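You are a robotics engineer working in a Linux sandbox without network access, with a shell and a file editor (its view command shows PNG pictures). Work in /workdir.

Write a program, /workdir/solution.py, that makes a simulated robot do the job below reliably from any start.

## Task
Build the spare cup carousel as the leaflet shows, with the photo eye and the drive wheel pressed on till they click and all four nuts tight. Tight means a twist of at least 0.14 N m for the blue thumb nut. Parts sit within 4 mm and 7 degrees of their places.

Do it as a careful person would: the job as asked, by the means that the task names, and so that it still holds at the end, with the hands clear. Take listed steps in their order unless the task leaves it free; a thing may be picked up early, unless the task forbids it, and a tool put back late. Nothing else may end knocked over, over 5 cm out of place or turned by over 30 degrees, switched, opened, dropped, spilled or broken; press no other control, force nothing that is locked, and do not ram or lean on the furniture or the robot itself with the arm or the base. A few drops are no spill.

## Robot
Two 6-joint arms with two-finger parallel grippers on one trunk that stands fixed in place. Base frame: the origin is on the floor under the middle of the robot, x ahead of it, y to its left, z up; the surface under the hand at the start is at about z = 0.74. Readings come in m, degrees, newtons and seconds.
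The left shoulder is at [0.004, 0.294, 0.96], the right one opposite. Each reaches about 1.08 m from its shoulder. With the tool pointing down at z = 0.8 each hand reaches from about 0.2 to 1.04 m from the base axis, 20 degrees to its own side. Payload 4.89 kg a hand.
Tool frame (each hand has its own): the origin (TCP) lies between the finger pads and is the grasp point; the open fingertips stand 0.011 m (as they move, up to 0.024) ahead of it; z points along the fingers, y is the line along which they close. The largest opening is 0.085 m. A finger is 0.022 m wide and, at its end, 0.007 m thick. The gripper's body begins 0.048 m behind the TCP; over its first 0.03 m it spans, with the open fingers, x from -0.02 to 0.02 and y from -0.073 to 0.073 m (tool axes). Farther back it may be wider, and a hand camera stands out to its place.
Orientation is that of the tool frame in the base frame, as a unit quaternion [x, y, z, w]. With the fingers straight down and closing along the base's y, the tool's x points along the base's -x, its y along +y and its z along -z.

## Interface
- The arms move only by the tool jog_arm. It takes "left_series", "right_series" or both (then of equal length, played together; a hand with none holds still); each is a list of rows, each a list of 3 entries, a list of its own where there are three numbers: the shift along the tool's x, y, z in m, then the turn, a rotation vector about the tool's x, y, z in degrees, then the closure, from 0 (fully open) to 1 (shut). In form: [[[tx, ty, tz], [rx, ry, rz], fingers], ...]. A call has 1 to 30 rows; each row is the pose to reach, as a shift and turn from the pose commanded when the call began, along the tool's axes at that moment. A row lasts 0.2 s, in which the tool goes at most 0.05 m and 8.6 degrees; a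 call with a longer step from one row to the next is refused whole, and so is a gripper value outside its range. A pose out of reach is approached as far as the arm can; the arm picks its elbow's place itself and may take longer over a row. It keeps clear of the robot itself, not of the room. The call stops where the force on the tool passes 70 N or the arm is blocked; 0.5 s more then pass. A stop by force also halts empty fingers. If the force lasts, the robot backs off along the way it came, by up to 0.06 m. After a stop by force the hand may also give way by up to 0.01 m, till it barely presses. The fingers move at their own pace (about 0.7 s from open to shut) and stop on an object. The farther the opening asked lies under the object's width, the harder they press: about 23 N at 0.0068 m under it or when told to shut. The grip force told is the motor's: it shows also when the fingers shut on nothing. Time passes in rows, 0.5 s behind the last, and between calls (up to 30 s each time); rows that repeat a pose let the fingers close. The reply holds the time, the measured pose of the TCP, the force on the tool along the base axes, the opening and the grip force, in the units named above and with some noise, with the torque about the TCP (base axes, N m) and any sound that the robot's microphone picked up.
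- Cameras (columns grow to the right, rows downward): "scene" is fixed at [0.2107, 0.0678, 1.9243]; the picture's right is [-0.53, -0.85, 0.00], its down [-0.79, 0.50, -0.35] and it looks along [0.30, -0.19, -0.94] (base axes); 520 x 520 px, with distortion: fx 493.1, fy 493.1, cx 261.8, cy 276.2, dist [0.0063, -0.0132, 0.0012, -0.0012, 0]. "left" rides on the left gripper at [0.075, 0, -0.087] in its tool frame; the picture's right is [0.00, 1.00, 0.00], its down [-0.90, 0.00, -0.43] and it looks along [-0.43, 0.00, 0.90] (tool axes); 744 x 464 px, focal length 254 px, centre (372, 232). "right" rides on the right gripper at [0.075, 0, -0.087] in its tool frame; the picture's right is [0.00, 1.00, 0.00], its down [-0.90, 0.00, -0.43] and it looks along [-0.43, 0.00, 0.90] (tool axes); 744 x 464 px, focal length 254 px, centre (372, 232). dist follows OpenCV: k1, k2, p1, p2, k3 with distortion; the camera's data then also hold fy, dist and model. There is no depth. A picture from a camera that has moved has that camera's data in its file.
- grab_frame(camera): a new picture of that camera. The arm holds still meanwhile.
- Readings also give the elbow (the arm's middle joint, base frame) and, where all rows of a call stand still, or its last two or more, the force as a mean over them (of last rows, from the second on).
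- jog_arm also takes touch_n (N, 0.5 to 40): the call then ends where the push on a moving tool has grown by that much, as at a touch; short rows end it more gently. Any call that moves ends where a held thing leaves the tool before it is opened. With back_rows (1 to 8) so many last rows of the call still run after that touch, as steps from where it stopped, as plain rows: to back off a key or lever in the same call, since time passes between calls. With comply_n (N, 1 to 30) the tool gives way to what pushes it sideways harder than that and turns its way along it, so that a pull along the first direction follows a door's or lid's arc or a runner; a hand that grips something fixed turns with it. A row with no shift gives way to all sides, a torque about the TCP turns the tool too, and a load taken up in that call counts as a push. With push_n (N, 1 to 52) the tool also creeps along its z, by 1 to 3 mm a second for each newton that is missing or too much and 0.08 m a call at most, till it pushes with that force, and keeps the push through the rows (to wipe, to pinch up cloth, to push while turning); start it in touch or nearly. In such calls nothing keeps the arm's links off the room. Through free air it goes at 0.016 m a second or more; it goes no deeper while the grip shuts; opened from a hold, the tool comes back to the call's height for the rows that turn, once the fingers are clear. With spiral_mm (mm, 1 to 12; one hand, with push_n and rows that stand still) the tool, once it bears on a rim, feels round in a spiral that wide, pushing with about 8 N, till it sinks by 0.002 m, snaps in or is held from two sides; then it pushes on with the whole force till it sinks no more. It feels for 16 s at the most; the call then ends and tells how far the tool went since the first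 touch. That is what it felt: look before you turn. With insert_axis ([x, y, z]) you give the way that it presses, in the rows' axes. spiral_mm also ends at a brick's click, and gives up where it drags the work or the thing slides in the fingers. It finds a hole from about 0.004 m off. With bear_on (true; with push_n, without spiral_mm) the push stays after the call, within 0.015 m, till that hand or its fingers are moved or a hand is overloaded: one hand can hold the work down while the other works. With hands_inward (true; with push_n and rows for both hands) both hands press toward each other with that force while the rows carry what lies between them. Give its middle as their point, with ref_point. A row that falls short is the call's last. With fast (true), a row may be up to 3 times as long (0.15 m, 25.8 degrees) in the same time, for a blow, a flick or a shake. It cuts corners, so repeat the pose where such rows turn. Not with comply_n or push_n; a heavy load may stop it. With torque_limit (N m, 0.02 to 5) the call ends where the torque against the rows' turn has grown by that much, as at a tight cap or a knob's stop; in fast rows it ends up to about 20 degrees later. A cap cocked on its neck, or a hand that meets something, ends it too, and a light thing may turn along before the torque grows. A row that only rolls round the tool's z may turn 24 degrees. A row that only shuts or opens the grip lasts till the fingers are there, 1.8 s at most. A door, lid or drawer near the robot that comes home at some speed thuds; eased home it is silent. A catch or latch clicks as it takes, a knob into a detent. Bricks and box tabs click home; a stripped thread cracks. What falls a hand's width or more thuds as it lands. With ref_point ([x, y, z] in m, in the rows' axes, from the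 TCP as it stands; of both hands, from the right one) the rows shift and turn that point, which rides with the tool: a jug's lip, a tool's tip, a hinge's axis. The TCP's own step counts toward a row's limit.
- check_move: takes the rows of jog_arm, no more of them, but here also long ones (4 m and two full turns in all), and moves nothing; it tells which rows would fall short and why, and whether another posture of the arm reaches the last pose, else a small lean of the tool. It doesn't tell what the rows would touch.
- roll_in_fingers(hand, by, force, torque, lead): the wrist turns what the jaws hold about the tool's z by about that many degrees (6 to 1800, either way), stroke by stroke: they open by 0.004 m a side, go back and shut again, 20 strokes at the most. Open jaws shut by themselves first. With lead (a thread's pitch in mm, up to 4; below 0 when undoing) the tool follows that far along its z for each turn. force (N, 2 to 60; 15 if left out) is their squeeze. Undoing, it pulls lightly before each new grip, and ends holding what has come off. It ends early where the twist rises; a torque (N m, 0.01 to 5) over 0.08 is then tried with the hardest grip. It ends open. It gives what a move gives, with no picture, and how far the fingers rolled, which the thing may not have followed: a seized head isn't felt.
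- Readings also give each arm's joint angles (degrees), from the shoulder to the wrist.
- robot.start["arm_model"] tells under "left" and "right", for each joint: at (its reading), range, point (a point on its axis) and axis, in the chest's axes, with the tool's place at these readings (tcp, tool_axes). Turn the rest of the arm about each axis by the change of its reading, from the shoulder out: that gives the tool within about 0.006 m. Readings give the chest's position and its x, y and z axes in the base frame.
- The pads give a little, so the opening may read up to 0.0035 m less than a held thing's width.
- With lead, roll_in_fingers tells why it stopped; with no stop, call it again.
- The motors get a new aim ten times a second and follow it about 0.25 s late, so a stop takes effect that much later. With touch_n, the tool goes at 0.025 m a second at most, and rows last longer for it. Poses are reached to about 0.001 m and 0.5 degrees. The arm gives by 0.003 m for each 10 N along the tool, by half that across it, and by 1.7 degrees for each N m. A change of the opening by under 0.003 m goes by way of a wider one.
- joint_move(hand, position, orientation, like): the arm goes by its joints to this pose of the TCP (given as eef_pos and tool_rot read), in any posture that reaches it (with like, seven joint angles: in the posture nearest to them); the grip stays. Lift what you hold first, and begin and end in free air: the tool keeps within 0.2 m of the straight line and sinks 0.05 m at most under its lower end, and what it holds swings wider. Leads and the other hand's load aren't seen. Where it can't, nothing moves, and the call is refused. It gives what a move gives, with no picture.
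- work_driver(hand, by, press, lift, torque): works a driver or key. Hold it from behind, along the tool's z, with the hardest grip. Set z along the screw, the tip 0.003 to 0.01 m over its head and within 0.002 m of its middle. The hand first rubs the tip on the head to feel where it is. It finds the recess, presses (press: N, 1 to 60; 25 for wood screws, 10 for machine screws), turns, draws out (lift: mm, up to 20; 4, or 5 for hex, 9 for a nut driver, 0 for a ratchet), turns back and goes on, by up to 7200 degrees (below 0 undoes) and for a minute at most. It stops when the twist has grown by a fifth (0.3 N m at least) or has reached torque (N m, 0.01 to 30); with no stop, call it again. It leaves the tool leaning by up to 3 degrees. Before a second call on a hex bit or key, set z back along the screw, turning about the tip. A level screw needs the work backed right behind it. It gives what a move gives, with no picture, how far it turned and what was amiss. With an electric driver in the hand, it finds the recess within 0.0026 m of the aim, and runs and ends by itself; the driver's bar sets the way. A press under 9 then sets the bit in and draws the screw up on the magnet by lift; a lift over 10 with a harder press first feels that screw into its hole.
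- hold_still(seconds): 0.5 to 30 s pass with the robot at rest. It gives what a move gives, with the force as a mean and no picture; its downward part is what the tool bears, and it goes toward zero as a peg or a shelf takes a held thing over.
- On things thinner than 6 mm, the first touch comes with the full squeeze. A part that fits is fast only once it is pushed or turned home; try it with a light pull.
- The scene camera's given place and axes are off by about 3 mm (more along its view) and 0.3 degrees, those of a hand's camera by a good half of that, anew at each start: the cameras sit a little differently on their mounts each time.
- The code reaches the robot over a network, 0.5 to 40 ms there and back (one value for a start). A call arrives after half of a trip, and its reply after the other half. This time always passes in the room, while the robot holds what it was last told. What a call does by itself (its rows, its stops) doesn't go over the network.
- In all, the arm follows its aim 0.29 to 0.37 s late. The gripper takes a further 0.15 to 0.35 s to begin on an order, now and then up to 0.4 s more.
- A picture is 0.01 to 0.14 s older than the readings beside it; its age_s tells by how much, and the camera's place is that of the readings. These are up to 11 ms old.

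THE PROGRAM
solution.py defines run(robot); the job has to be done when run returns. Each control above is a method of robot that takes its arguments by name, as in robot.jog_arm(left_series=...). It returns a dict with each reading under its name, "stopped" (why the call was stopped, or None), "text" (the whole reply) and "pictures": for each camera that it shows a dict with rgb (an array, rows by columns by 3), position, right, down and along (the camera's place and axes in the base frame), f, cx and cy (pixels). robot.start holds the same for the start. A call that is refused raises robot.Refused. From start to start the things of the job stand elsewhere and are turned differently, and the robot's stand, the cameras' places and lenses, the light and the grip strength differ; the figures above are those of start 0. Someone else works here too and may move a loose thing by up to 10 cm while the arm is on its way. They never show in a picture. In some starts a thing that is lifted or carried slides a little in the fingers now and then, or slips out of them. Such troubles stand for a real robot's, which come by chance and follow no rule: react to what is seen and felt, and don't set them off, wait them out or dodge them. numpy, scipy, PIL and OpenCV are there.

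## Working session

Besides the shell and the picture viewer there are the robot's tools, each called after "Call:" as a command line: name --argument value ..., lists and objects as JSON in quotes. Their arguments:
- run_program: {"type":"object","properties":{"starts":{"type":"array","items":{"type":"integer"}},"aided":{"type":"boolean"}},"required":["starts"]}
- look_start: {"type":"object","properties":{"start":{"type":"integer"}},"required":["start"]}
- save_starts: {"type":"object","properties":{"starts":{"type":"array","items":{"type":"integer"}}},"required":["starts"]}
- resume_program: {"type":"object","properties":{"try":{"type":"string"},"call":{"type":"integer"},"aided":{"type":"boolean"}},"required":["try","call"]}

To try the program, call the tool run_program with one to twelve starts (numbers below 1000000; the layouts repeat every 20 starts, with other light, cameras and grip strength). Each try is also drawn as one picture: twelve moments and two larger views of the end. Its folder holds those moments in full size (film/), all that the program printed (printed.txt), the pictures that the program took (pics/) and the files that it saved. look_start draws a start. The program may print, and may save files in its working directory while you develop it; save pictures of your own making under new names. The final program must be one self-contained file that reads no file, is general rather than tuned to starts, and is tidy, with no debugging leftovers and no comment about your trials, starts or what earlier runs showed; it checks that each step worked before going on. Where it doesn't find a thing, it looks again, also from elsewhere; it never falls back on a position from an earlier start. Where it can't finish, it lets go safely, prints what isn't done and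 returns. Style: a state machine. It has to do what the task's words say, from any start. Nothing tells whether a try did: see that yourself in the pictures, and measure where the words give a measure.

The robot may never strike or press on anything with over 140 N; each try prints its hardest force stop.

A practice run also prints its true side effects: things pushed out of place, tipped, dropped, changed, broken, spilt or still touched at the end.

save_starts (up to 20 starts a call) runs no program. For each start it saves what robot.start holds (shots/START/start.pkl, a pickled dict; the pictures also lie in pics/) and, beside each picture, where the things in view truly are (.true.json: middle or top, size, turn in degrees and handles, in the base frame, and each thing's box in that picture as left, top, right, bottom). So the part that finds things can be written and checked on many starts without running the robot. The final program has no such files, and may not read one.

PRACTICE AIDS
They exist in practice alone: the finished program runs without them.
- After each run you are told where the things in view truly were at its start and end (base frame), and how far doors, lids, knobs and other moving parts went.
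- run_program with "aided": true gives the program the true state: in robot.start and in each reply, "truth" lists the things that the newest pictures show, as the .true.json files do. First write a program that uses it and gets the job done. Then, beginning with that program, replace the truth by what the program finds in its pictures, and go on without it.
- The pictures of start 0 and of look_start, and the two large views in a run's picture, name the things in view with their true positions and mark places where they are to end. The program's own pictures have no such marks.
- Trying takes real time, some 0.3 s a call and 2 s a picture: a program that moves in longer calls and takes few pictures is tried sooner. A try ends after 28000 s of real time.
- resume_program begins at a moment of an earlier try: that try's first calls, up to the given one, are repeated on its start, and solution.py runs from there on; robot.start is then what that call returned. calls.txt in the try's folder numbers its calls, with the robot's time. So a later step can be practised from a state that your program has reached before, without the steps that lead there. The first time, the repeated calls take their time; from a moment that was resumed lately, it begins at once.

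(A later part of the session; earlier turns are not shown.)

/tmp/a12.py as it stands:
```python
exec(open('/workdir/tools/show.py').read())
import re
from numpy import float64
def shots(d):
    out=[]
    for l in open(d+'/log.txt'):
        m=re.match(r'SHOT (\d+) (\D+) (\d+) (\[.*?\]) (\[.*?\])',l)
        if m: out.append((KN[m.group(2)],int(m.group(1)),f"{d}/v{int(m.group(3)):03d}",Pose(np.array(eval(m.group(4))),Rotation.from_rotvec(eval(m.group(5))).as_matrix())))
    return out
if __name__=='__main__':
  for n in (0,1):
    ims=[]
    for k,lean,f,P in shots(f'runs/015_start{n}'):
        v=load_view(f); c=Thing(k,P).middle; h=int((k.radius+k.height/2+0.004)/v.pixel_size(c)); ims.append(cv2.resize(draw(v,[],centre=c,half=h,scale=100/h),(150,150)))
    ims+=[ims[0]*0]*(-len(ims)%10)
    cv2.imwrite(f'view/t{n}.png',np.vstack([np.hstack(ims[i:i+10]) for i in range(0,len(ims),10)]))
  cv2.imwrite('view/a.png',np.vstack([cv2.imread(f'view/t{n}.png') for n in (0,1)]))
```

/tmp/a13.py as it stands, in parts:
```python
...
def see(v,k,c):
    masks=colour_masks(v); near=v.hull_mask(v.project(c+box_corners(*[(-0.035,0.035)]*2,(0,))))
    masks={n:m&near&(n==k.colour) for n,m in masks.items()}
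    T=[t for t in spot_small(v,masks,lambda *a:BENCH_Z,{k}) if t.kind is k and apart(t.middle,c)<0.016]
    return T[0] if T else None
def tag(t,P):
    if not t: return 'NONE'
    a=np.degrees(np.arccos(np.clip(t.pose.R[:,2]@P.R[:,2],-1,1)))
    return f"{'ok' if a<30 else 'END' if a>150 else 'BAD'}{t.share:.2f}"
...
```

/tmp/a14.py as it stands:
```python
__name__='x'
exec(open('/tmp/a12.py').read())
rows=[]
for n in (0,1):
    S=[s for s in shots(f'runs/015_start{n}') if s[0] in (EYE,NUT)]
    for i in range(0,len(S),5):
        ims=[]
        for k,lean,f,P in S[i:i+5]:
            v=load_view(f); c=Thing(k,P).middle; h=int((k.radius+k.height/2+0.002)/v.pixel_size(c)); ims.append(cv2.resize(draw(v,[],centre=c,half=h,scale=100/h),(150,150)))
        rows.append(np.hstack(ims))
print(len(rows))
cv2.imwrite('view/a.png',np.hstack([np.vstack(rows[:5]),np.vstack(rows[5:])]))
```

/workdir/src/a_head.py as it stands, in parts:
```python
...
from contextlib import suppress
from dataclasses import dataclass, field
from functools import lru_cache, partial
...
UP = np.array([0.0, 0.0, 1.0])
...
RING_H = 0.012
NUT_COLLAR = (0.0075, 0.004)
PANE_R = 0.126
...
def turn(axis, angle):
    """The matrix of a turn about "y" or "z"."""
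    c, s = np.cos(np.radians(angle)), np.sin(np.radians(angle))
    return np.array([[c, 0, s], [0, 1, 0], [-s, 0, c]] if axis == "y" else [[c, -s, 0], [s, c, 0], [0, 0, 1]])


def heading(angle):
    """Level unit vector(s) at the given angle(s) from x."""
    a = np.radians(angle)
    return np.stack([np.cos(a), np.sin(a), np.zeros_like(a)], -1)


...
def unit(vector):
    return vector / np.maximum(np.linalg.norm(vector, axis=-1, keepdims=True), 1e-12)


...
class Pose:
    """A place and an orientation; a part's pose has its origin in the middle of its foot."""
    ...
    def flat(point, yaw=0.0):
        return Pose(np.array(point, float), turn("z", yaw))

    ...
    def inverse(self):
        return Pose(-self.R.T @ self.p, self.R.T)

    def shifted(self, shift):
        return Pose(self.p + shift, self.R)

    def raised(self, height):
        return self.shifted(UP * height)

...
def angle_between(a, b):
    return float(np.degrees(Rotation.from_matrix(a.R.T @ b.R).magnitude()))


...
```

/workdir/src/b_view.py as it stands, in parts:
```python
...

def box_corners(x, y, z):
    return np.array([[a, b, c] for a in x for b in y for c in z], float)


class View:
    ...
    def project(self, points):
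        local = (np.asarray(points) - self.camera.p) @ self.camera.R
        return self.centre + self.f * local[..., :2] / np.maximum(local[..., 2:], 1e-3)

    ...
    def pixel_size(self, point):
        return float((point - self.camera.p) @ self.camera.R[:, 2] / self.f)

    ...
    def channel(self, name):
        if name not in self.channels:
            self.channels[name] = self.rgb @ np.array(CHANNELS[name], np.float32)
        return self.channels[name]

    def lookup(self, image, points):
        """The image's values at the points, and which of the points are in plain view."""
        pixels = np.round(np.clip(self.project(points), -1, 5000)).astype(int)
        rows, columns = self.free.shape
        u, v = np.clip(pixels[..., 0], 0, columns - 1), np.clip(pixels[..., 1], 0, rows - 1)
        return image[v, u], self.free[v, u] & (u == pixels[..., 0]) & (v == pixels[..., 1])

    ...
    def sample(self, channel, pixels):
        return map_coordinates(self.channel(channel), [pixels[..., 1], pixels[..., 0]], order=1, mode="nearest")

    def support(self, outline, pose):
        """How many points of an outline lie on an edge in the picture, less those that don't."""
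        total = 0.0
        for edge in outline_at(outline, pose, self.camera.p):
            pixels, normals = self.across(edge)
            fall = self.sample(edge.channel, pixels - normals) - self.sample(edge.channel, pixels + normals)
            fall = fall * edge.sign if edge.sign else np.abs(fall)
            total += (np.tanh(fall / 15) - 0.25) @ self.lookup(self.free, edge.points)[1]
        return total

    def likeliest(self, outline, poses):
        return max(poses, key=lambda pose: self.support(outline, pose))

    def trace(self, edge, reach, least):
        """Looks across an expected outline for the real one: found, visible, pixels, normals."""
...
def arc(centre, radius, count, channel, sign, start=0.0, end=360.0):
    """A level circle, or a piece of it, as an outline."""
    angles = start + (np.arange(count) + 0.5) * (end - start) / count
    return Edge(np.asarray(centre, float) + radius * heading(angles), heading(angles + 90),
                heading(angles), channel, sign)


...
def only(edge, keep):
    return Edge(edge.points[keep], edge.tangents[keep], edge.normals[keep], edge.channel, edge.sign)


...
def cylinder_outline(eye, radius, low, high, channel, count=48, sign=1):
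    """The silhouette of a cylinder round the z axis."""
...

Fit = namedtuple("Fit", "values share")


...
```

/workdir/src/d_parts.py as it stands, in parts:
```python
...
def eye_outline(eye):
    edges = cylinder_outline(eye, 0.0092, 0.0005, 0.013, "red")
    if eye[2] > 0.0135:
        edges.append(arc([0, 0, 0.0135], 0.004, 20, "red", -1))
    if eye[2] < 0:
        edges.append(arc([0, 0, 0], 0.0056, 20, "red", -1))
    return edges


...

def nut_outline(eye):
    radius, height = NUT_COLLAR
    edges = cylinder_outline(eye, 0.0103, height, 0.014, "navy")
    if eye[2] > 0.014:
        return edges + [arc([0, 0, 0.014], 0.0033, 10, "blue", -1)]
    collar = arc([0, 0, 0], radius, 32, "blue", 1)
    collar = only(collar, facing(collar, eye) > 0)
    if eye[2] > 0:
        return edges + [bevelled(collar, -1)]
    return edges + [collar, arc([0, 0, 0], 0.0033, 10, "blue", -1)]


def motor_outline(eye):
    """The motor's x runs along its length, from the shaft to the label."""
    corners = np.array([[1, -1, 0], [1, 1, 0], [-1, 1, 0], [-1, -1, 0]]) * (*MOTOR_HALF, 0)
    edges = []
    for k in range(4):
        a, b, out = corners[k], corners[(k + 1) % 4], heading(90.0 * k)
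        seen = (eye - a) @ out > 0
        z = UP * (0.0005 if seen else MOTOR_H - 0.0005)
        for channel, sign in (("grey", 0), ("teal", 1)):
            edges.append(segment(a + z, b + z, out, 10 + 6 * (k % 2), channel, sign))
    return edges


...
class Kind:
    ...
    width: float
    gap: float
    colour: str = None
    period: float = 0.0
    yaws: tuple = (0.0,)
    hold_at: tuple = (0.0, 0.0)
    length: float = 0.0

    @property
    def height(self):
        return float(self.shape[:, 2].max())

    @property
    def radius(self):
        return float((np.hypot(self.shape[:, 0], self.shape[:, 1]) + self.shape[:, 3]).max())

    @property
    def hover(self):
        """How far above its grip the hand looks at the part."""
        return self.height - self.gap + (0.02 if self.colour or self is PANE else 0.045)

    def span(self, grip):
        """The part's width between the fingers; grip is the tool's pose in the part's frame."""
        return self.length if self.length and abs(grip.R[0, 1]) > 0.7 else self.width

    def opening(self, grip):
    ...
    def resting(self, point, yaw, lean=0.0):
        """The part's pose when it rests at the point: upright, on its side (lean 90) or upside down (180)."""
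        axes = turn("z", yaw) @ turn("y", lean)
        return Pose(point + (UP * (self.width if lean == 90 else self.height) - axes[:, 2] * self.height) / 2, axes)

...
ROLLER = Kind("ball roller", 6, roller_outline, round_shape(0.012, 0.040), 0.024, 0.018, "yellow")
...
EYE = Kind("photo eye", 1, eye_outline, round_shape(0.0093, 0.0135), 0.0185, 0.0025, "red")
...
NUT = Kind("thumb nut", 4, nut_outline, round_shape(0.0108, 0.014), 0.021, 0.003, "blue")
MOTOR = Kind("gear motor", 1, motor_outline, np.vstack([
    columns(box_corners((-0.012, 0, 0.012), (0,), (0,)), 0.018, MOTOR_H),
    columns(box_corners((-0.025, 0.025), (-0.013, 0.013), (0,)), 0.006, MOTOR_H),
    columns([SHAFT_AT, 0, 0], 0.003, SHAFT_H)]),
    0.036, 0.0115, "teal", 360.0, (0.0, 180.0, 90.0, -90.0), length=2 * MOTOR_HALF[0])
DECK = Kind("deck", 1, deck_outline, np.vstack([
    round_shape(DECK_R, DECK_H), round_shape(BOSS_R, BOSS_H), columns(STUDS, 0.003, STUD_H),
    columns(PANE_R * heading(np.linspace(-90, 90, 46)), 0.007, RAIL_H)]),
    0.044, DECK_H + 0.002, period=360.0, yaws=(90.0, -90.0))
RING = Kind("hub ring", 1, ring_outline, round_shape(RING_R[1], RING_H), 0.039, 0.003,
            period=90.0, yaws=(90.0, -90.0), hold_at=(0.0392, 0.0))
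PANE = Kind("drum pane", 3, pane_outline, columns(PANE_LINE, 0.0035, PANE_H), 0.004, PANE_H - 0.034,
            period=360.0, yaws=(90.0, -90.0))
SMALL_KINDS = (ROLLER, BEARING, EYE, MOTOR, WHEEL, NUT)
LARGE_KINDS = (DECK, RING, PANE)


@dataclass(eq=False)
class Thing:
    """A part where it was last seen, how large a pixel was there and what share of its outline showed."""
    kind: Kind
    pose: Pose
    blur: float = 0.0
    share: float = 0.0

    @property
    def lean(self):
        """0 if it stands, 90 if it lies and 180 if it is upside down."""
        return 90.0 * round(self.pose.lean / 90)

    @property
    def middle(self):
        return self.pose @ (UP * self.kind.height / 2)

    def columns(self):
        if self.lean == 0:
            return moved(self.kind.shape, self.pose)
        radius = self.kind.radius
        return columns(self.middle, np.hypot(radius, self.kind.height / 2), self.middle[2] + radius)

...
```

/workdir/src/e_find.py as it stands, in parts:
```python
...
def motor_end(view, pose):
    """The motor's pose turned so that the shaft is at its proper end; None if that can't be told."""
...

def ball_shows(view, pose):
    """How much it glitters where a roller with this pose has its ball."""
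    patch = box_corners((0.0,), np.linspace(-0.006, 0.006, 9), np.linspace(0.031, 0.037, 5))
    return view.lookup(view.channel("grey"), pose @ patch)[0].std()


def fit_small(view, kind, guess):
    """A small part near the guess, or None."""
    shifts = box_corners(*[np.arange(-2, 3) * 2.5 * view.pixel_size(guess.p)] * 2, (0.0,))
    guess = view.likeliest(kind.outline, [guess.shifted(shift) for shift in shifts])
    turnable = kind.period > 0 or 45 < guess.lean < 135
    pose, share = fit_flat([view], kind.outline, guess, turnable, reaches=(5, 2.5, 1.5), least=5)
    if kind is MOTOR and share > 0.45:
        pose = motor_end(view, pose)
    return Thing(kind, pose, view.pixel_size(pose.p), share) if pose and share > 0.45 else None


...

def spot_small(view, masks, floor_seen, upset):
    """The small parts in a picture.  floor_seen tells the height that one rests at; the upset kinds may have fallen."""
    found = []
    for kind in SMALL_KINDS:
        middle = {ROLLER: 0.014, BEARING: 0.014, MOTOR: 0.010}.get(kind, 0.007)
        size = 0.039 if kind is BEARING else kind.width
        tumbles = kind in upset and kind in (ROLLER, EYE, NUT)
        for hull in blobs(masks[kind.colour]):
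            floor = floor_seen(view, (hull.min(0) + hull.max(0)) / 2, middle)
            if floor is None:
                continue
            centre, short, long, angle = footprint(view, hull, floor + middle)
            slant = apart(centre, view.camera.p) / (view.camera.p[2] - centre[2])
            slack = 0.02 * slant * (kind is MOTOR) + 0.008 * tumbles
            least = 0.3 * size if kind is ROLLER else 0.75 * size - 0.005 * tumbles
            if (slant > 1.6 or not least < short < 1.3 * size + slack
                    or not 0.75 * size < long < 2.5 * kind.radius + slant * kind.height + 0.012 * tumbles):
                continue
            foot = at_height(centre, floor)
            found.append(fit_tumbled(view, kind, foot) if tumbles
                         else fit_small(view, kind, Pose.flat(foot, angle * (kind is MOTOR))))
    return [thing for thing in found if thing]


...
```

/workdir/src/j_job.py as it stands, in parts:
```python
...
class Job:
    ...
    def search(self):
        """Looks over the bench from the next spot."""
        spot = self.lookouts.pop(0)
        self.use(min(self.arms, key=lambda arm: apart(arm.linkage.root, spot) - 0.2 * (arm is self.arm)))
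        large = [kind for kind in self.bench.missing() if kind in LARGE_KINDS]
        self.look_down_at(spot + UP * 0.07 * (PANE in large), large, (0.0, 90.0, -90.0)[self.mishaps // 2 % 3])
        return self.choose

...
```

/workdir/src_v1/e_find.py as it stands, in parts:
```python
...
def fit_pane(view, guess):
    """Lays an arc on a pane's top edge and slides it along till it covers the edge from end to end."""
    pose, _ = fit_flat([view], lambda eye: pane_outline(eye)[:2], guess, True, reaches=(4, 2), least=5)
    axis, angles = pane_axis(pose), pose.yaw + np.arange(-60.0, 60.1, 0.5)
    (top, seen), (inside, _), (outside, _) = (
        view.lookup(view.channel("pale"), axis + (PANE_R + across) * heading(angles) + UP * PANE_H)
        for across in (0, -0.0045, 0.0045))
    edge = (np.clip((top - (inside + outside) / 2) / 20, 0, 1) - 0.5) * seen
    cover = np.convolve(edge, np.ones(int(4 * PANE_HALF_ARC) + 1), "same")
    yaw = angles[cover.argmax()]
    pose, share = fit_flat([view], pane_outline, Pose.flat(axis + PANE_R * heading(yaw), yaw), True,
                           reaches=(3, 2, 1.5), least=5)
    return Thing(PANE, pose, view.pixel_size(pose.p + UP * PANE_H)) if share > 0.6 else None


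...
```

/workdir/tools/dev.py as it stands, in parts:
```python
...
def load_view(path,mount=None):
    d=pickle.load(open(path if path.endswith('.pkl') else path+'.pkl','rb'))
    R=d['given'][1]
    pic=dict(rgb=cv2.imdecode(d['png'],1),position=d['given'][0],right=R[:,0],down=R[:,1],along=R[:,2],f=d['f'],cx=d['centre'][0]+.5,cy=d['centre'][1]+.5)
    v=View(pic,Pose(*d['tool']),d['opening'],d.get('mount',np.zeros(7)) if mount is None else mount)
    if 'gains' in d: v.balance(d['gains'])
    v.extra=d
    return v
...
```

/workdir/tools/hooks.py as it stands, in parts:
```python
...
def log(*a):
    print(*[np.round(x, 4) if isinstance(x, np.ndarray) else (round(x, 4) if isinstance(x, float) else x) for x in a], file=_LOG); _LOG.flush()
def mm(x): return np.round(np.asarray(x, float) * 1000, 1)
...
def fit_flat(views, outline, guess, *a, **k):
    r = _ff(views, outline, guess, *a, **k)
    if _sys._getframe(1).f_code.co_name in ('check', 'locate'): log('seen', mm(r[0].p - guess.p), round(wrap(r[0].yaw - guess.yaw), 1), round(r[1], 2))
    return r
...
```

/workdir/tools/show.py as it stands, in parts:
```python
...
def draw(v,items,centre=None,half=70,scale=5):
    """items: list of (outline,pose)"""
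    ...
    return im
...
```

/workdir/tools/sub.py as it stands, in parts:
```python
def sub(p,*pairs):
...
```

```bash
cd /workdir && sed -i 's/^print(len(rows))/rows+=[rows[0]*0]*(10-len(rows))/' /tmp/a14.py && python3 /tmp/a14.py && python3 /tmp/a13.py l
```

```text
0 ball roller 90 ok0.75 ok0.60 ok0.57 ok0.55 ok0.63
0 photo eye 90 BAD0.60 END0.56 END0.81 END0.53 BAD0.56
0 photo eye 180 END0.86 ok0.86 END0.84 ok0.84 END0.70
0 thumb nut 90 BAD0.54 BAD0.47 END0.57 BAD0.49 BAD0.55
0 thumb nut 180 ok0.78 END0.90 ok0.65 ok0.73 END0.96
0 thumb nut 90 END0.66 END0.60 BAD0.49 BAD0.50 ok0.74
1 ball roller 90 ok0.97 ok0.62 ok0.62 ok0.68 ok0.84
1 photo eye 90 ok0.76 ok0.91 END0.85 ok0.89 BAD0.72
1 thumb nut 90 END0.66 BAD0.47 END0.54 BAD0.46 BAD0.47
1 thumb nut 180 ok0.84 END0.84 END0.87 ok0.73 ok0.88
1 thumb nut 90 END0.65 END0.46 NONE ok0.51 ok0.72
24 END0.82 ok0.84
39 END0.85 END0.68
12
```

View /workdir/view/a.png

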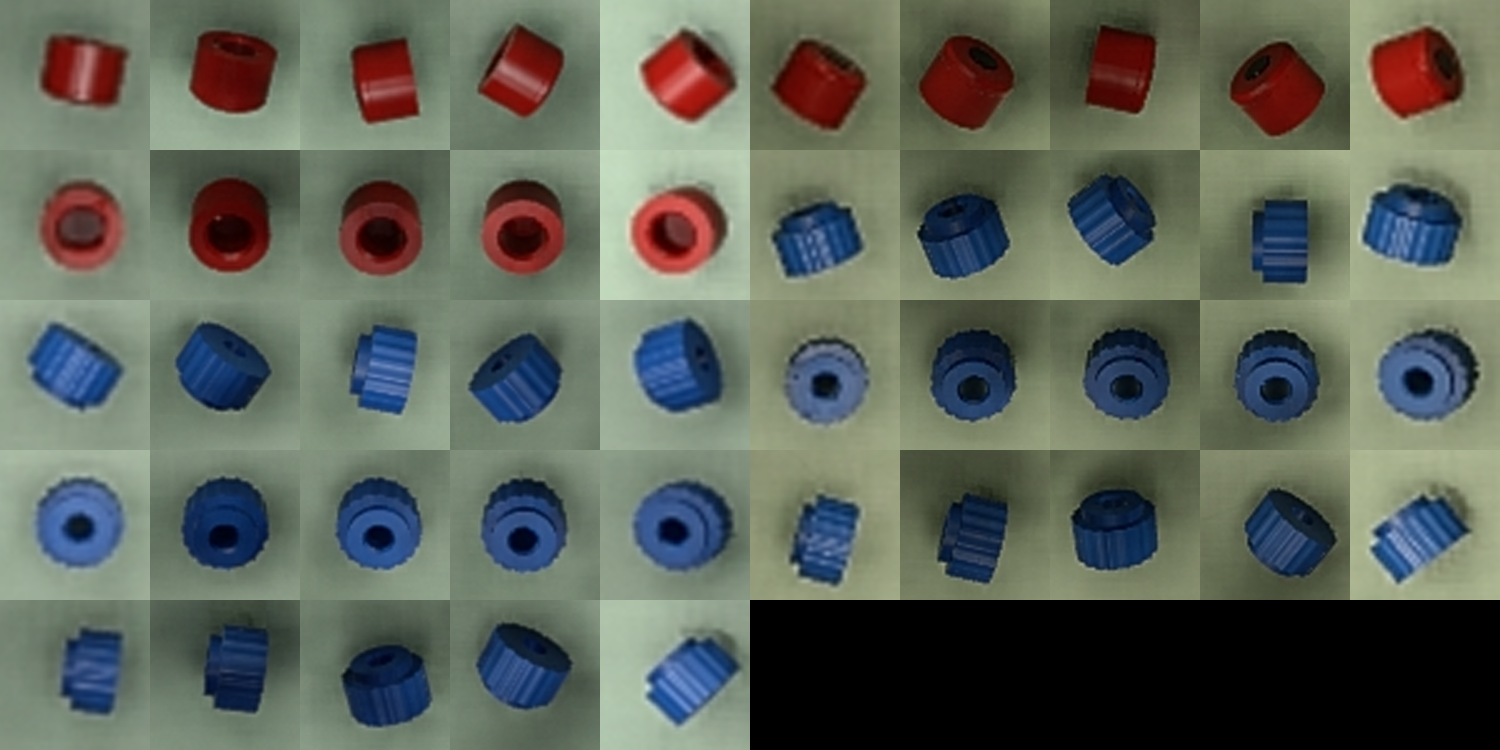

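```bash
cd /workdir && cat > /tmp/a14.py <<'EOF'
__name__='x'
exec(open('/tmp/a12.py').read())
rows=[]
for n in (0,1):
    S=[s for s in shots(f'runs/015_start{n}') if s[0] in (EYE,NUT)]
    for i in range(0,len(S),5):
        ims=[]; V=[load_view(s[2]) for s in S[i:i+5]]; k,lean,f,P=S[i]
        Q,sh=fit_flat(V[1:4],k.outline,P,lean==90,reaches=(5,2.5,1.5),least=5)
        print(n,k.name,lean,mm(Q.p-P.p),round(angle_between(P,Q)),round(sh,2))
        for v in V[1:4]:
            c=Thing(k,Q).middle; h=int((k.radius+k.height/2)/v.pixel_size(c)); ims.append(cv2.resize(draw(v,[(k.outline,Q)],centre=c,half=h,scale=85/h),(170,170)))
        rows.append(np.hstack(ims))
cv2.imwrite('view/a.png',np.hstack([np.vstack(rows[:3]),np.vstack(rows[3:6]),np.vstack(rows[6:])]))
EOF
python3 /tmp/a14.py
```

```text
0 photo eye 90 [-2.2  0.6  0. ] 2 0.68
0 photo eye 180 [-0.8  0.1  0. ] 0 0.82
0 thumb nut 90 [-2.2 -1.4  0. ] 2 0.52
0 thumb nut 180 [-0.8 -0.2  0. ] 0 0.65
0 thumb nut 90 [-2.6  1.2  0. ] 1 0.5
1 photo eye 90 [ 2.1 -1.8  0. ] 1 0.86
1 thumb nut 90 [ 3.5 -2.6  0. ] 1 0.48
1 thumb nut 180 [-0.1 -0.5  0. ] 0 0.61
1 thumb nut 90 [ 3.2 -0.3  0. ] 1 0.41
```

View /workdir/view/a.png

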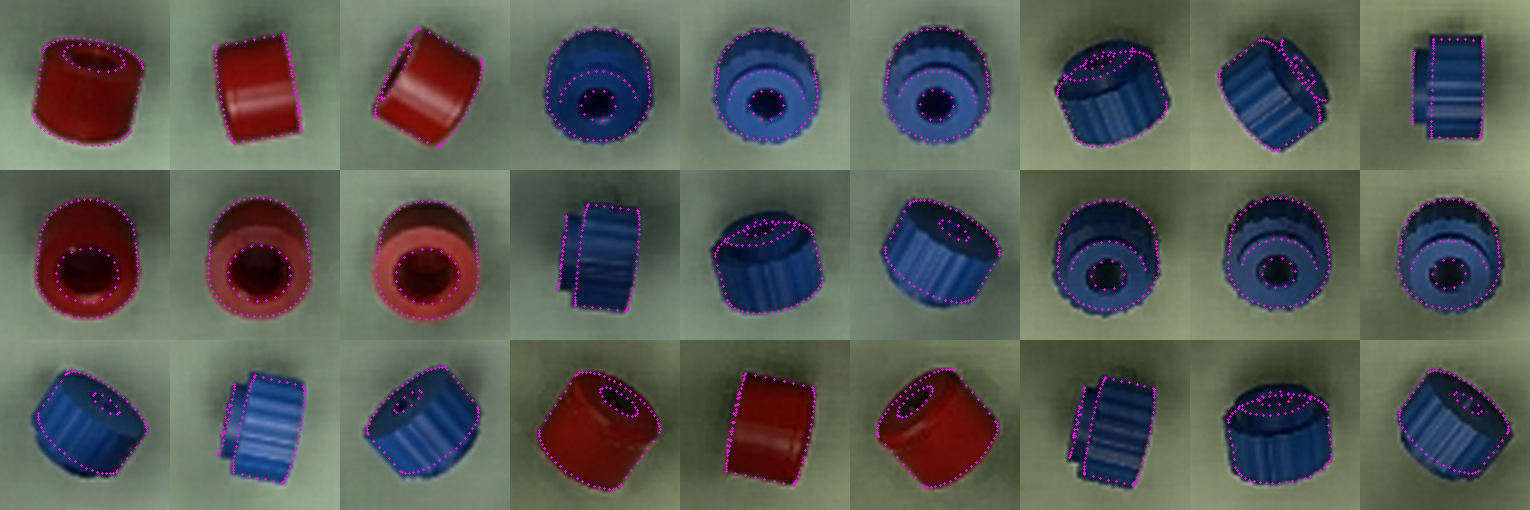

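```bash
cd /workdir && cat tools/sub.py && cat > /tmp/ed.py <<'EOF'
exec(open('/workdir/tools/sub.py').read())
sub('src/b_view.py',('''Fit = namedtuple("Fit", "values share")
''','''def beside(edge, eye, radius, low, high):
    """The part of an outline that is seen neither before nor behind a cylinder round the z axis."""
    rays = edge.points - eye
    ends = np.sort((np.array([[low], [high]]) - eye[2]) / (rays[:, 2] + 1e-12), axis=0)
    nearest = np.clip(-(rays[:, :2] @ eye[:2]) / (rays[:, :2] ** 2).sum(1), *ends)
    return only(edge, np.linalg.norm(eye[:2] + nearest[:, None] * rays[:, :2], axis=1) > radius)


def likeliest(views, outline, poses):
    return max(poses, key=lambda pose: sum(view.support(outline, pose) for view in views))


Fit = namedtuple("Fit", "values share")
'''),('''    def likeliest(self, outline, poses):
        return max(poses, key=lambda pose: self.support(outline, pose))

''',''))
s=open('src/d_parts.py').read()
a=s.index('def nut_outline'); b=s.index('def motor_outline')
s=s[:a]+'''def nut_outline(eye):
    edges = [beside(edge, eye, *other) for one, other in ((NUT_BODY, NUT_COLLAR), (NUT_COLLAR, NUT_BODY))
             for edge in cylinder_outline(eye, *one, "navy")]
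    if not 0 < eye[2] < 0.014:
        edges.append(arc([0, 0, 0.014 * (eye[2] > 0)], 0.0033, 10, "blue", -1))
    return edges


'''+s[b:]
open('src/d_parts.py','w').write(s)
sub('src/a_head.py',('NUT_COLLAR = (0.0075, 0.004)','NUT_COLLAR = (0.0075, 0.0, 0.004)\nNUT_BODY = (0.0103, 0.004, 0.014)'))
s=open('src/e_find.py').read().replace('view.likeliest(','likeliest([view], ')
open('src/e_find.py','w').write(s)
EOF
python3 /tmp/ed.py && python3 /tmp/a14.py && cat > /tmp/a15.py <<'EOF'
__name__='x'
exec(open('/tmp/a12.py').read())
def redness(v,P,z,r=0.002):
    pts=np.vstack([[0,0,0]]+[q*heading(np.arange(0,360,45.)) for q in (r/2,r)])+UP*z
    c=v.lookup(v.rgb,P@pts)[0].mean(0); return (c[0]-c[1])/(c[0]+c[1]+10),c.round()
for n in (0,1):
    S=[s for s in shots(f'runs/015_start{n}') if s[0] in (EYE,)]
    for i in range(0,len(S),5):
        V=[load_view(s[2]) for s in S[i:i+5]]; k,lean,f,P=S[i]
        Q,sh=fit_flat(V[1:4],k.outline,P,lean==90,reaches=(5,2.5,1.5),least=5)
        for v in V:
            e=unit(Q.inverse()@v.camera.p-UP*0.007); print(n,lean,round(e[2],2),*redness(v,Q,0.0135*(e[2]>0)))
for d in sorted(glob.glob('runs/01[34]_*')):
    L=open(d+'/log.txt').read().split('\n')
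    for i,l in enumerate(L):
        m=re.search(r'plan .* from \[\s*(\S+)\s+(\S+)\s+(\S+?)\s*\]',l)
        if m: src=np.array(list(map(float,m.groups())))/1000
        m=re.search(r'#(\d+) PIC',l); st=[x for x in L[max(0,i-8):i] if x.startswith('--')]
        if m and st and st[-1].startswith('-- approach photo eye'):
            v=load_view(d+f'/v{int(m.group(1)):03d}'); t=fit_small(v,EYE,Pose(src))
            if t: print(d,m.group(1),*redness(v,t.pose,0.0135))
EOF
python3 /tmp/a15.py
```

```text
def sub(p,*pairs):
    s=open(p).read()
    for a,b in pairs:
        assert s.count(a)==1,(p,s.count(a),a)
        s=s.replace(a,b)
    open(p,'w').write(s)
0 photo eye 90 [-2.2  0.6  0. ] 2 0.68
0 photo eye 180 [-0.8  0.1  0. ] 0 0.82
0 thumb nut 90 [-2.5 -1.6  0. ] 0 0.72
0 thumb nut 180 [-0.8 -0.2  0. ] 0 0.7
0 thumb nut 90 [-2.7  1.1  0. ] 1 0.78
1 photo eye 90 [ 2.1 -1.8  0. ] 1 0.86
1 thumb nut 90 [ 3.4 -2.7  0. ] 1 0.72
1 thumb nut 180 [-0.  -0.4  0. ] 0 0.64
1 thumb nut 90 [ 3.3 -0.4  0. ] 0 0.68
0 90 -0.19 0.2345853 [82. 49. 41.]
0 90 -0.45 0.6281843 [61. 10.  7.]
0 90 -0.08 0.15064518 [107.  77.  65.]
0 90 -0.22 0.42642888 [44. 15.  8.]
0 90 -0.38 0.6616797 [45.  5.  2.]
0 180 -0.98 0.19042665 [76. 50. 49.]
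0 180 -0.88 0.6468683 [30.  3.  2.]
0 180 -0.89 0.5654335 [24.  3.  3.]
0 180 -0.89 0.6327004 [36.  4.  3.]
0 180 -0.92 0.36397943 [90. 39. 38.]
1 90 0.2 0.23870458 [35. 19.  9.]
1 90 0.39 0.08295562 [12. 10.  6.]
1 90 -0.09 0.28529456 [55. 28. 21.]
1 90 0.37 0.11703481 [17. 12.  7.]
1 90 0.38 0.18224454 [25. 16.  9.]
runs/013_start1 129 0.16843106 [7. 3. 2.]
runs/013_start2 178 0.11318107 [4. 2. 2.]
runs/013_start7 141 0.2105412 [5. 2. 2.]
runs/013_start8 148 0.16771448 [8. 4. 4.]
runs/014_start22 143 0.21369387 [5. 1. 2.]
runs/014_start24 135 0.20345095 [9. 4. 3.]
runs/014_start24 148 0.64865893 [32.  3.  2.]
runs/014_start34 188 0.33106434 [9. 2. 2.]
runs/014_start39 135 0.31742972 [18.  7.  5.]
runs/014_start39 146 0.64935476 [29.  2.  1.]
```

```bash
cd /workdir && cat > /tmp/a15.py <<'EOF'
__name__='x'
exec(open('/tmp/a12.py').read())
def prof(v,P,z):
    R=np.arange(1,8.1,0.5)/1000
    pts=R[:,None,None]*heading(np.arange(0,360,10.))+UP*z
    c=v.sample('red',v.project(P@pts)).mean(1); return ' '.join(f'{x:3.0f}' for x in 100*c/c[-3]),round(c[-3])
rim=lambda e:cylinder_outline(e, 0.0092, 0.0005, 0.013, "red")
print(' '*14,' '.join(f'{x:3.1f}' for x in np.arange(1,8.1,.5)))
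for n in (0,1):
    S=[s for s in shots(f'runs/015_start{n}') if s[0] in (EYE,)]
    for i in range(0,len(S),5):
        V=[load_view(s[2]) for s in S[i:i+5]]; k,lean,f,P=S[i]
        Q,sh=fit_flat(V[1:4],rim,P,lean==90,reaches=(5,2.5,1.5),least=5)
        for v in V[1:4]:
            e=unit(Q.inverse()@v.camera.p-UP*0.007); print(f'{n} {lean:3d} {e[2]:8.2f}',*prof(v,Q,0.0135*(e[2]>0)))
for d in sorted(glob.glob('runs/01[34]_*')):
    L=open(d+'/log.txt').read().split('\n')
    for i,l in enumerate(L):
        m=re.search(r'plan .* from \[\s*(\S+)\s+(\S+)\s+(\S+?)\s*\]',l)
        if m: src=np.array(list(map(float,m.groups())))/1000
        m=re.search(r'#(\d+) PIC',l); st=[x for x in L[max(0,i-8):i] if x.startswith('--')]
        if m and st and st[-1].startswith('-- approach photo eye'):
            v=load_view(d+f'/v{int(m.group(1)):03d}'); Q,sh=fit_flat([v],rim,Pose(src),reaches=(5,2.5,1.5),least=5)
            print(f'{d[-7:]:10s} {m.group(1)}',*prof(v,Q,0.0135))
EOF
python3 /tmp/a15.py
```

```text
               1.0 1.5 2.0 2.5 3.0 3.5 4.0 4.5 5.0 5.5 6.0 6.5 7.0 7.5 8.0
0  90    -0.45 112 113 114 115 116 115 115 113 111 109 107 104 100  95  88 45
0  90    -0.07 120 123 123 121 120 118 117 116 114 112 108 105 100  95  89 23
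0  90    -0.22  99  97  96  97  99 101 102 102 101 100 100 100 100 100  97 31
0 180    -0.88  35  35  36  38  41  45  52  62  72  81  90  97 100  99  93 79
0 180    -0.89  29  30  31  33  36  41  49  62  76  88  96  99 100  99  96 71
0 180    -0.89  34  35  37  39  41  46  52  62  72  83  91  97 100 100  96 91
1  90     0.39   5   7  11  17  25  38  54  68  79  87  93  97 100 100  98 37
1  90    -0.09 120 117 116 116 118 118 116 114 110 108 106 104 100  95  89 21
1  90     0.37  10  13  16  22  31  43  56  69  80  89  94  98 100 100  97 36
_start1    129   5   5   6  11  23  43  67  87  98 102 102 101 100  97  90 70
_start2    178   4   4   5   9  19  35  59  80  92  97  98  99 100 103 107 33
_start7    141   4   4   5  10  20  40  64  84  94  99 100 100 100  98  91 77
_start8    148   5   5   6  11  22  42  68  87  97 101 101 101 100  97  88 72
start22    143   6   6   8  14  26  46  70  86  95  99 100 100 100  98  92 56
start24    135   4   4   6  10  20  38  63  83  95 100 101 101 100  97  88 95
start24    148  34  35  35  34  35  36  40  48  58  70  83  94 100 101  97 86
start34    188   5   8  13  22  37  54  72  86  96 101 103 103 100  93  82 84
start39    135  10  10  12  17  29  48  71  88  97 100 101 101 100  98  91 101
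start39    146  45  46  48  50  54  60  68  75  80  85  91  97 100 101  99 59
```

```bash
cd /workdir && cat > /tmp/ed.py <<'EOF'
exec(open('/workdir/tools/sub.py').read())
sub('src/d_parts.py',('''    if eye[2] < 0:
        edges.append(arc([0, 0, 0], 0.0056, 20, "red", -1))
''',''),('''LARGE_KINDS = (DECK, RING, PANE)
''','''LARGE_KINDS = (DECK, RING, PANE)
TUMBLERS = {ROLLER, EYE, NUT}
'''),('''    """A part where it was last seen, how large a pixel was there and what share of its outline showed."""
''','''    """A part where it was last seen, how large a pixel was there and what share of its outline showed.

    It is doubtful if it may have tumbled and hasn't been looked at from all sides since.
    """
'''),('''    share: float = 0.0

    @property
    def lean''','''    share: float = 0.0
    doubtful: bool = False

    @property
    def lean'''),('''    def columns(self):
        if self.lean == 0''','''    @property
    def foot(self):
        """The point of the surface under its middle."""
        return self.middle - UP * (self.kind.width if self.lean == 90 else self.kind.height) / 2

    def adopt(self, sighting):
        vars(self).update(vars(sighting))

    def columns(self):
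        if self.lean == 0'''))
s=open('src/e_find.py').read()
a=s.index('def ball_shows'); b=s.index('def spot_small')
s=s[:a]+'''def fit_small(views, kind, guess):
    """A small part near the guess, or None."""
    shifts = box_corners(*[np.arange(-2, 3) * 2.5 * views[0].pixel_size(guess.p)] * 2, (0.0,))
    guess = likeliest(views, kind.outline, [guess.shifted(shift) for shift in shifts])
    turnable = kind.period > 0 or 45 < guess.lean < 135
    pose, share = fit_flat(views, kind.outline, guess, turnable, reaches=(5, 2.5, 1.5), least=5)
    if kind is MOTOR and share > 0.45:
        pose = motor_end(views[0], pose)
    return Thing(kind, pose, views[0].pixel_size(pose.p), share) if pose and share > 0.45 else None


def top_shows(view, thing):
    """How well a picture bears out which end is the top: a roller's ball glitters, and the eye's lens is black."""
    kind, pose = thing.kind, thing.pose
    if kind is ROLLER:
        patch = box_corners((0.0,), np.linspace(-0.006, 0.006, 9), np.linspace(0.031, 0.037, 5))
        return view.lookup(view.channel("grey"), pose @ patch)[0].std()
    if kind is EYE:
        slope = unit(view.camera.p - thing.middle) @ pose.R[:, 2]
        middle, rim = (view.sample("red", view.project(pose @ arc(UP * kind.height * (slope > 0), r, 12, "", 0).points))
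                       for r in (0.001, 0.007))
        return slope ** 3 * np.sign(0.22 * rim.mean() - middle.mean())
    return view.support(kind.outline, pose)


def fit_tumbled(views, kind, foot):
    """A small part that stands, lies on its side or is upside down near this point of the surface, or None."""
    body = {ROLLER: 0.014, NUT: 0.009}.get(kind, kind.height / 2)
    lying = [kind.resting(foot + (kind.height / 2 - body) * heading(yaw), yaw, 90.0) for yaw in np.arange(0.0, 360, 15)]
    lying.sort(key=lambda pose: -sum(view.support(kind.outline, pose) for view in views))
    things = [fit_small(views, kind, guess) for guess in [Pose(foot)] + lying[:4]]
    thing = max(filter(None, things), key=lambda thing: thing.share, default=None)
    if not thing or (kind is ROLLER and not thing.lean):
        return thing
    flipped = fit_small(views, kind, thing.pose @ Pose(UP * (2 * body if thing.lean else kind.height), turn("y", 180.0)))
    return max(filter(None, (thing, flipped)), key=lambda end: sum(top_shows(view, end) for view in views))


'''+s[b:]
open('src/e_find.py','w').write(s)
sub('src/e_find.py',('kind in upset and kind in (ROLLER, EYE, NUT)','kind in upset & TUMBLERS'),
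('''            found.append(fit_tumbled(view, kind, foot) if tumbles
                         else fit_small(view, kind, Pose.flat(foot, angle * (kind is MOTOR))))
    return [thing for thing in found if thing]
''','''            thing = (fit_tumbled([view], kind, foot) if tumbles
                     else fit_small([view], kind, Pose.flat(foot, angle * (kind is MOTOR))))
            if thing:
                found.append(replace(thing, doubtful=tumbles))
    return found
'''))
sub('src/a_head.py',('import dataclass, field','import dataclass, field, replace'))
EOF
python3 /tmp/ed.py && cat >> /tmp/a13.py <<'EOF'
if 'm' in sys.argv[1]:
  rng=np.random.default_rng(0)
  for n in (0,1):
    S=[s for s in shots(f'runs/015_start{n}') if s[0] in (ROLLER,EYE,NUT)]
    for i in range(0,len(S),5):
        k,lean,f,P=S[i]; V=[load_view(s[2]) for s in S[i+1:i+4]]
        c=see(V[0],k,Thing(k,P).middle)
        print(n,k.name,lean,*[tag(fit_tumbled(V,k,c.foot+np.append(rng.normal(0,0.0012*j,2),0)),P) for j in (0,1,1,1)])
  print(round(time.time()-t0))
EOF
python3 /tmp/a13.py lm
```

```text
0 ball roller 90 ok0.75 ok0.60 ok0.57 ok0.55 ok0.63
0 photo eye 90 ok0.55 ok0.78 ok0.93 ok0.67 ok0.77
0 photo eye 180 ok1.00 ok1.00 ok0.97 ok0.95 ok0.77
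0 thumb nut 90 ok0.89 ok0.70 ok0.73 ok0.79 ok0.88
0 thumb nut 180 END1.00 END0.90 END0.88 END0.88 ok0.97
0 thumb nut 90 ok0.94 ok0.84 ok0.72 BAD0.53 ok0.91
1 ball roller 90 ok0.97 ok0.62 ok0.62 ok0.68 ok0.84
1 photo eye 90 END0.82 ok0.91 ok0.98 ok0.89 ok0.74
1 thumb nut 90 ok0.85 ok0.75 ok0.74 ok0.77 ok0.85
1 thumb nut 180 END0.94 END0.84 END0.87 END0.85 END0.97
1 thumb nut 90 ok0.92 ok0.69 END0.48 BAD0.51 ok0.91
24 ok1.00 ok0.87
39 ok0.97 ok0.85
15
0 ball roller 90 ok0.46 ok0.46 ok0.50 ok0.46
0 photo eye 90 ok0.81 ok0.81 ok0.81 ok0.81
0 photo eye 180 ok0.96 ok0.96 ok0.96 ok0.96
0 thumb nut 90 NONE NONE ok0.72 ok0.72
0 thumb nut 180 NONE NONE NONE NONE
0 thumb nut 90 NONE NONE NONE ok0.78
1 ball roller 90 ok0.67 ok0.67 ok0.67 ok0.67
1 photo eye 90 ok0.90 ok0.90 ok0.90 NONE
1 thumb nut 90 ok0.72 ok0.75 NONE ok0.72
1 thumb nut 180 ok0.65 ok0.65 ok0.65 ok0.65
1 thumb nut 90 NONE NONE ok0.67 ok0.67
46
```

```bash
cd /workdir && cat > /tmp/ed.py <<'EOF'
exec(open('/workdir/tools/sub.py').read())
sub('src/b_view.py',('''    def support(self, outline, pose):
        """How many points of an outline lie on an edge in the picture, less those that don't."""
        total = 0.0
''','''    def support(self, outline, pose, shifts=NO_SHIFT):
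        """How many points of an outline lie on an edge in the picture, less those that don't, for each small shift."""
        total, offsets = 0.0, (self.project(pose.p + shifts) - self.project(pose.p))[:, None]
'''),('''            fall = self.sample(edge.channel, pixels - normals) - self.sample(edge.channel, pixels + normals)
            fall = fall *''','''            inside, outside = (self.sample(edge.channel, pixels + offsets + side * normals) for side in (-1, 1))
            fall = inside - outside
            fall = fall *'''),
('''def likeliest(views, outline, poses):
    return max(poses, key=lambda pose: sum(view.support(outline, pose) for view in views))
''','''def likeliest(views, outline, poses, shifts=NO_SHIFT):
    """The pose that the pictures support best, shifted as they support it best."""
    scores = np.array([sum(view.support(outline, pose, shifts) for view in views) for pose in poses])
    i, j = np.unravel_index(scores.argmax(), scores.shape)
    return poses[i].shifted(shifts[j])
'''),('''

def box_corners''','''
NO_SHIFT = np.zeros((1, 3))


def box_corners'''))
s=open('src/e_find.py').read()
a=s.index('def fit_tumbled'); b=s.index('def spot_small')
s=s[:a]+'''def fit_tumbled(views, kind, foot):
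    """A small part that stands, lies on its side or is upside down near this point of the surface, or None."""
    body = {ROLLER: 0.014, NUT: 0.009}.get(kind, kind.height / 2)
    lying = [kind.resting(foot + (kind.height / 2 - body) * heading(yaw), yaw, 90.0) for yaw in np.arange(0.0, 360, 12)]
    postures = [[Pose(foot)], lying] + [[kind.resting(foot, 0.0, 180.0)]] * (kind is NUT)
    things = [fit_small(views, kind, guesses) for guesses in postures]
    thing = max(filter(None, things), key=lambda thing: thing.share, default=None)
    if not thing or kind is NUT or (kind is ROLLER and not thing.lean):
        return thing
    flipped = fit_small(views, kind, [thing.pose @ Pose(UP * 2 * body, turn("y", 180.0))])
    return max(filter(None, (thing, flipped)), key=lambda end: sum(top_shows(view, end) for view in views))


'''+s[b:]
a=s.index('def top_shows'); b=s.index('def fit_tumbled')
s=s[:a]+'''def top_shows(view, thing):
    """How well a picture bears out which end is the top: a roller's ball glitters, and the eye's lens is black."""
    if thing.kind is ROLLER:
        ball = box_corners((0.0,), np.linspace(-0.006, 0.006, 9), np.linspace(0.031, 0.037, 5))
        return view.lookup(view.channel("grey"), thing.pose @ ball)[0].std()
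    slope = unit(view.camera.p - thing.middle) @ thing.pose.R[:, 2]
    circles = np.array([0.001, 0.007])[:, None, None] * heading(np.arange(12) * 30.0) + UP * EYE.height * (slope > 0)
    middle, rim = view.sample("red", view.project(thing.pose @ circles)).mean(1)
    return slope ** 3 * np.sign(0.22 * rim - middle)


'''+s[b:]
open('src/e_find.py','w').write(s)
sub('src/e_find.py',('''def fit_small(views, kind, guess):
    """A small part near the guess, or None."""
    shifts = box_corners(*[np.arange(-2, 3) * 2.5 * views[0].pixel_size(guess.p)] * 2, (0.0,))
    guess = likeliest(views, kind.outline, [guess.shifted(shift) for shift in shifts])
''','''def fit_small(views, kind, guesses):
    """A small part near one of the guesses, or None."""
    shifts = box_corners(*[np.arange(-7.0, 8.0) * views[0].pixel_size(guesses[0].p)] * 2, (0.0,))
    guess = likeliest(views, kind.outline, guesses, shifts)
'''),('reaches=(5, 2.5, 1.5), least=5)\n    if kind is MOTOR','reaches=(3, 2, 1.5), least=5)\n    if kind is MOTOR'),
('fit_small([view], kind, Pose.flat(foot, angle * (kind is MOTOR))))','fit_small([view], kind, [Pose.flat(foot, angle * (kind is MOTOR))]))'))
EOF
python3 /tmp/ed.py && python3 /tmp/a13.py lmu; cat > /tmp/a14.py <<'EOF'
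__name__='x'
exec(open('/tmp/a12.py').read())
ims=[]
for n in (0,1):
    S=[s for s in shots(f'runs/015_start{n}') if s[0] in (ROLLER,)]
    V=[load_view(s[2]) for s in S]; k,lean,f,P=S[0]
    t=fit_small(V[1:4],k,[P]); Q=t.pose
    for v in V[1:4]:
        c=Thing(k,Q).middle; h=int((k.radius+k.height/3)/v.pixel_size(c)); ims.append(cv2.resize(draw(v,[(k.outline,Q)],centre=c,half=h,scale=125/h),(250,250)))
cv2.imwrite('view/a.png',np.hstack(ims))
EOF
python3 /tmp/a14.py
```

```text
0 ball roller 90 ok0.75 ok0.56 ok0.54 ok0.55 ok0.63
0 photo eye 90 ok0.60 ok0.77 ok0.93 ok0.67 ok0.82
0 photo eye 180 ok1.00 ok1.00 ok0.97 ok0.95 ok0.77
0 thumb nut 90 ok0.89 ok0.70 ok0.73 ok0.78 ok0.88
0 thumb nut 180 END1.00 END0.90 END0.88 END0.88 END0.97
0 thumb nut 90 ok0.94 ok0.84 ok0.71 ok0.72 ok0.91
1 ball roller 90 ok0.97 ok0.62 ok0.62 ok0.68 ok0.80
1 photo eye 90 END0.82 ok0.91 ok0.98 ok0.89 ok0.75
1 thumb nut 90 ok0.85 ok0.76 ok0.72 ok0.77 ok0.85
1 thumb nut 180 END0.94 END0.84 END0.87 END0.85 END0.97
1 thumb nut 90 ok0.92 ok0.69 ok0.65 ok0.70 ok0.91
24 ok1.00 ok0.87
39 ok0.97 ok0.85
013_start1 | roller .97 .94 .97 .91 ok1.00 ok1.00 | eye .96 | nut .76 .71 .76 .74
013_start2 | roller .95 .92 .95 .98 .98 .95 | eye .93 | nut .66 .63 .66 NONE .60
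013_start7 | roller .94 .92 ok1.00 .95 ok1.00 .91 .49 | eye .93 | nut .84 .79 .65 .69
013_start8 | roller .94 .94 .95 .95 ok1.00 .97 .55 | eye .94 | nut .75 .82 .65 .65
014_start22 | roller .95 .95 NONE .89 .98 .95 ok1.00 | eye .89 | nut .76 .66 .68 .81 .81
014_start24 | roller .98 .94 ok1.00 .91 ok1.00 .97 | eye .94
014_start34 | roller .95 .98 ok1.00 .94 .94 ok1.00 .98 .91 ok1.00 | eye .65
014_start39 | roller ok1.00 ok1.00 .95 .97 .95 ok1.00 | eye .88
17
0 ball roller 90 ok0.47 ok0.47 ok0.47 ok0.46
0 photo eye 90 ok0.81 ok0.81 ok0.81 ok0.81
0 photo eye 180 ok0.96 ok0.96 ok0.96 ok0.96
0 thumb nut 90 ok0.73 ok0.72 ok0.72 ok0.72
0 thumb nut 180 ok0.71 ok0.71 ok0.71 ok0.71
0 thumb nut 90 ok0.78 ok0.78 ok0.78 ok0.78
1 ball roller 90 ok0.61 ok0.61 ok0.61 ok0.61
1 photo eye 90 ok0.90 ok0.90 ok0.90 ok0.90
1 thumb nut 90 ok0.72 ok0.72 ok0.72 ok0.72
1 thumb nut 180 ok0.66 ok0.66 ok0.65 ok0.65
1 thumb nut 90 ok0.67 ok0.68 ok0.67 ok0.67
30
```

View /workdir/view/a.png

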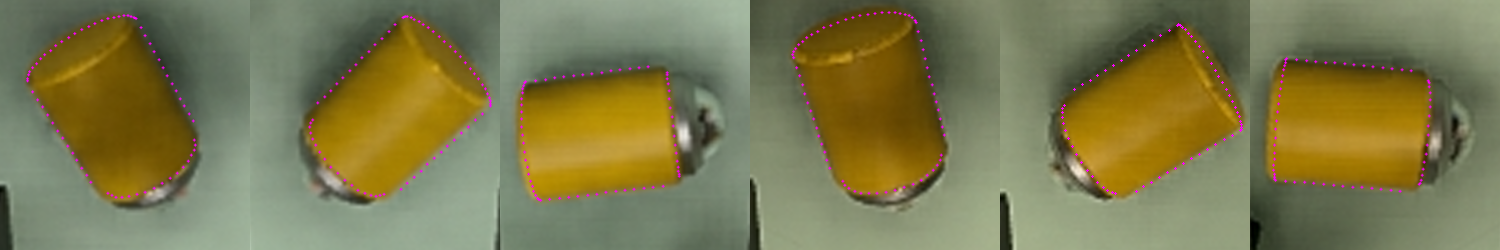

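```bash
cd /workdir && cat > /tmp/a16.py <<'EOF'
__name__='x'
exec(open('/tmp/a12.py').read())
for n in (0,1):
    S=[s for s in shots(f'runs/015_start{n}') if s[0] in (ROLLER,)]
    V=[load_view(s[2]) for s in S]; k,lean,f,P=S[0]
    Q=fit_small(V[1:4],k,[P]).pose; res=[]
    for r in (0.0114,0.0117,0.012):
      for lo in (0,0.0005):
        for hi in (0.027,0.0275,0.028,0.0285):
          for dz in (-0.0005,0,0.0005):
            q,sh=fit_flat(V[1:4],lambda e:cylinder_outline(e,r,lo,hi,'yellow'),Q.raised(dz),True,reaches=(3,1.5),least=5); res.append((round(sh,2),r,lo,hi,dz))
    print(sorted(res)[::-1][:6], [x for x in res if x[1:]==(0.012,0.0005,0.027,0)])
EOF
python3 /tmp/a16.py
```

```text
[(0.99, 0.0114, 0, 0.0285, 0.0005), (0.99, 0.0114, 0, 0.0285, 0), (0.95, 0.0117, 0, 0.0285, 0), (0.94, 0.0117, 0.0005, 0.0285, 0), (0.94, 0.0117, 0, 0.0285, 0.0005), (0.94, 0.0117, 0, 0.028, 0)] [(0.54, 0.012, 0.0005, 0.027, 0)]
[(0.93, 0.0117, 0, 0.0285, -0.0005), (0.92, 0.0114, 0, 0.0285, 0), (0.91, 0.0117, 0, 0.0285, 0), (0.89, 0.0117, 0, 0.0285, 0.0005), (0.88, 0.0114, 0, 0.0285, 0.0005), (0.84, 0.0117, 0, 0.028, 0)] [(0.63, 0.012, 0.0005, 0.027, 0)]
```

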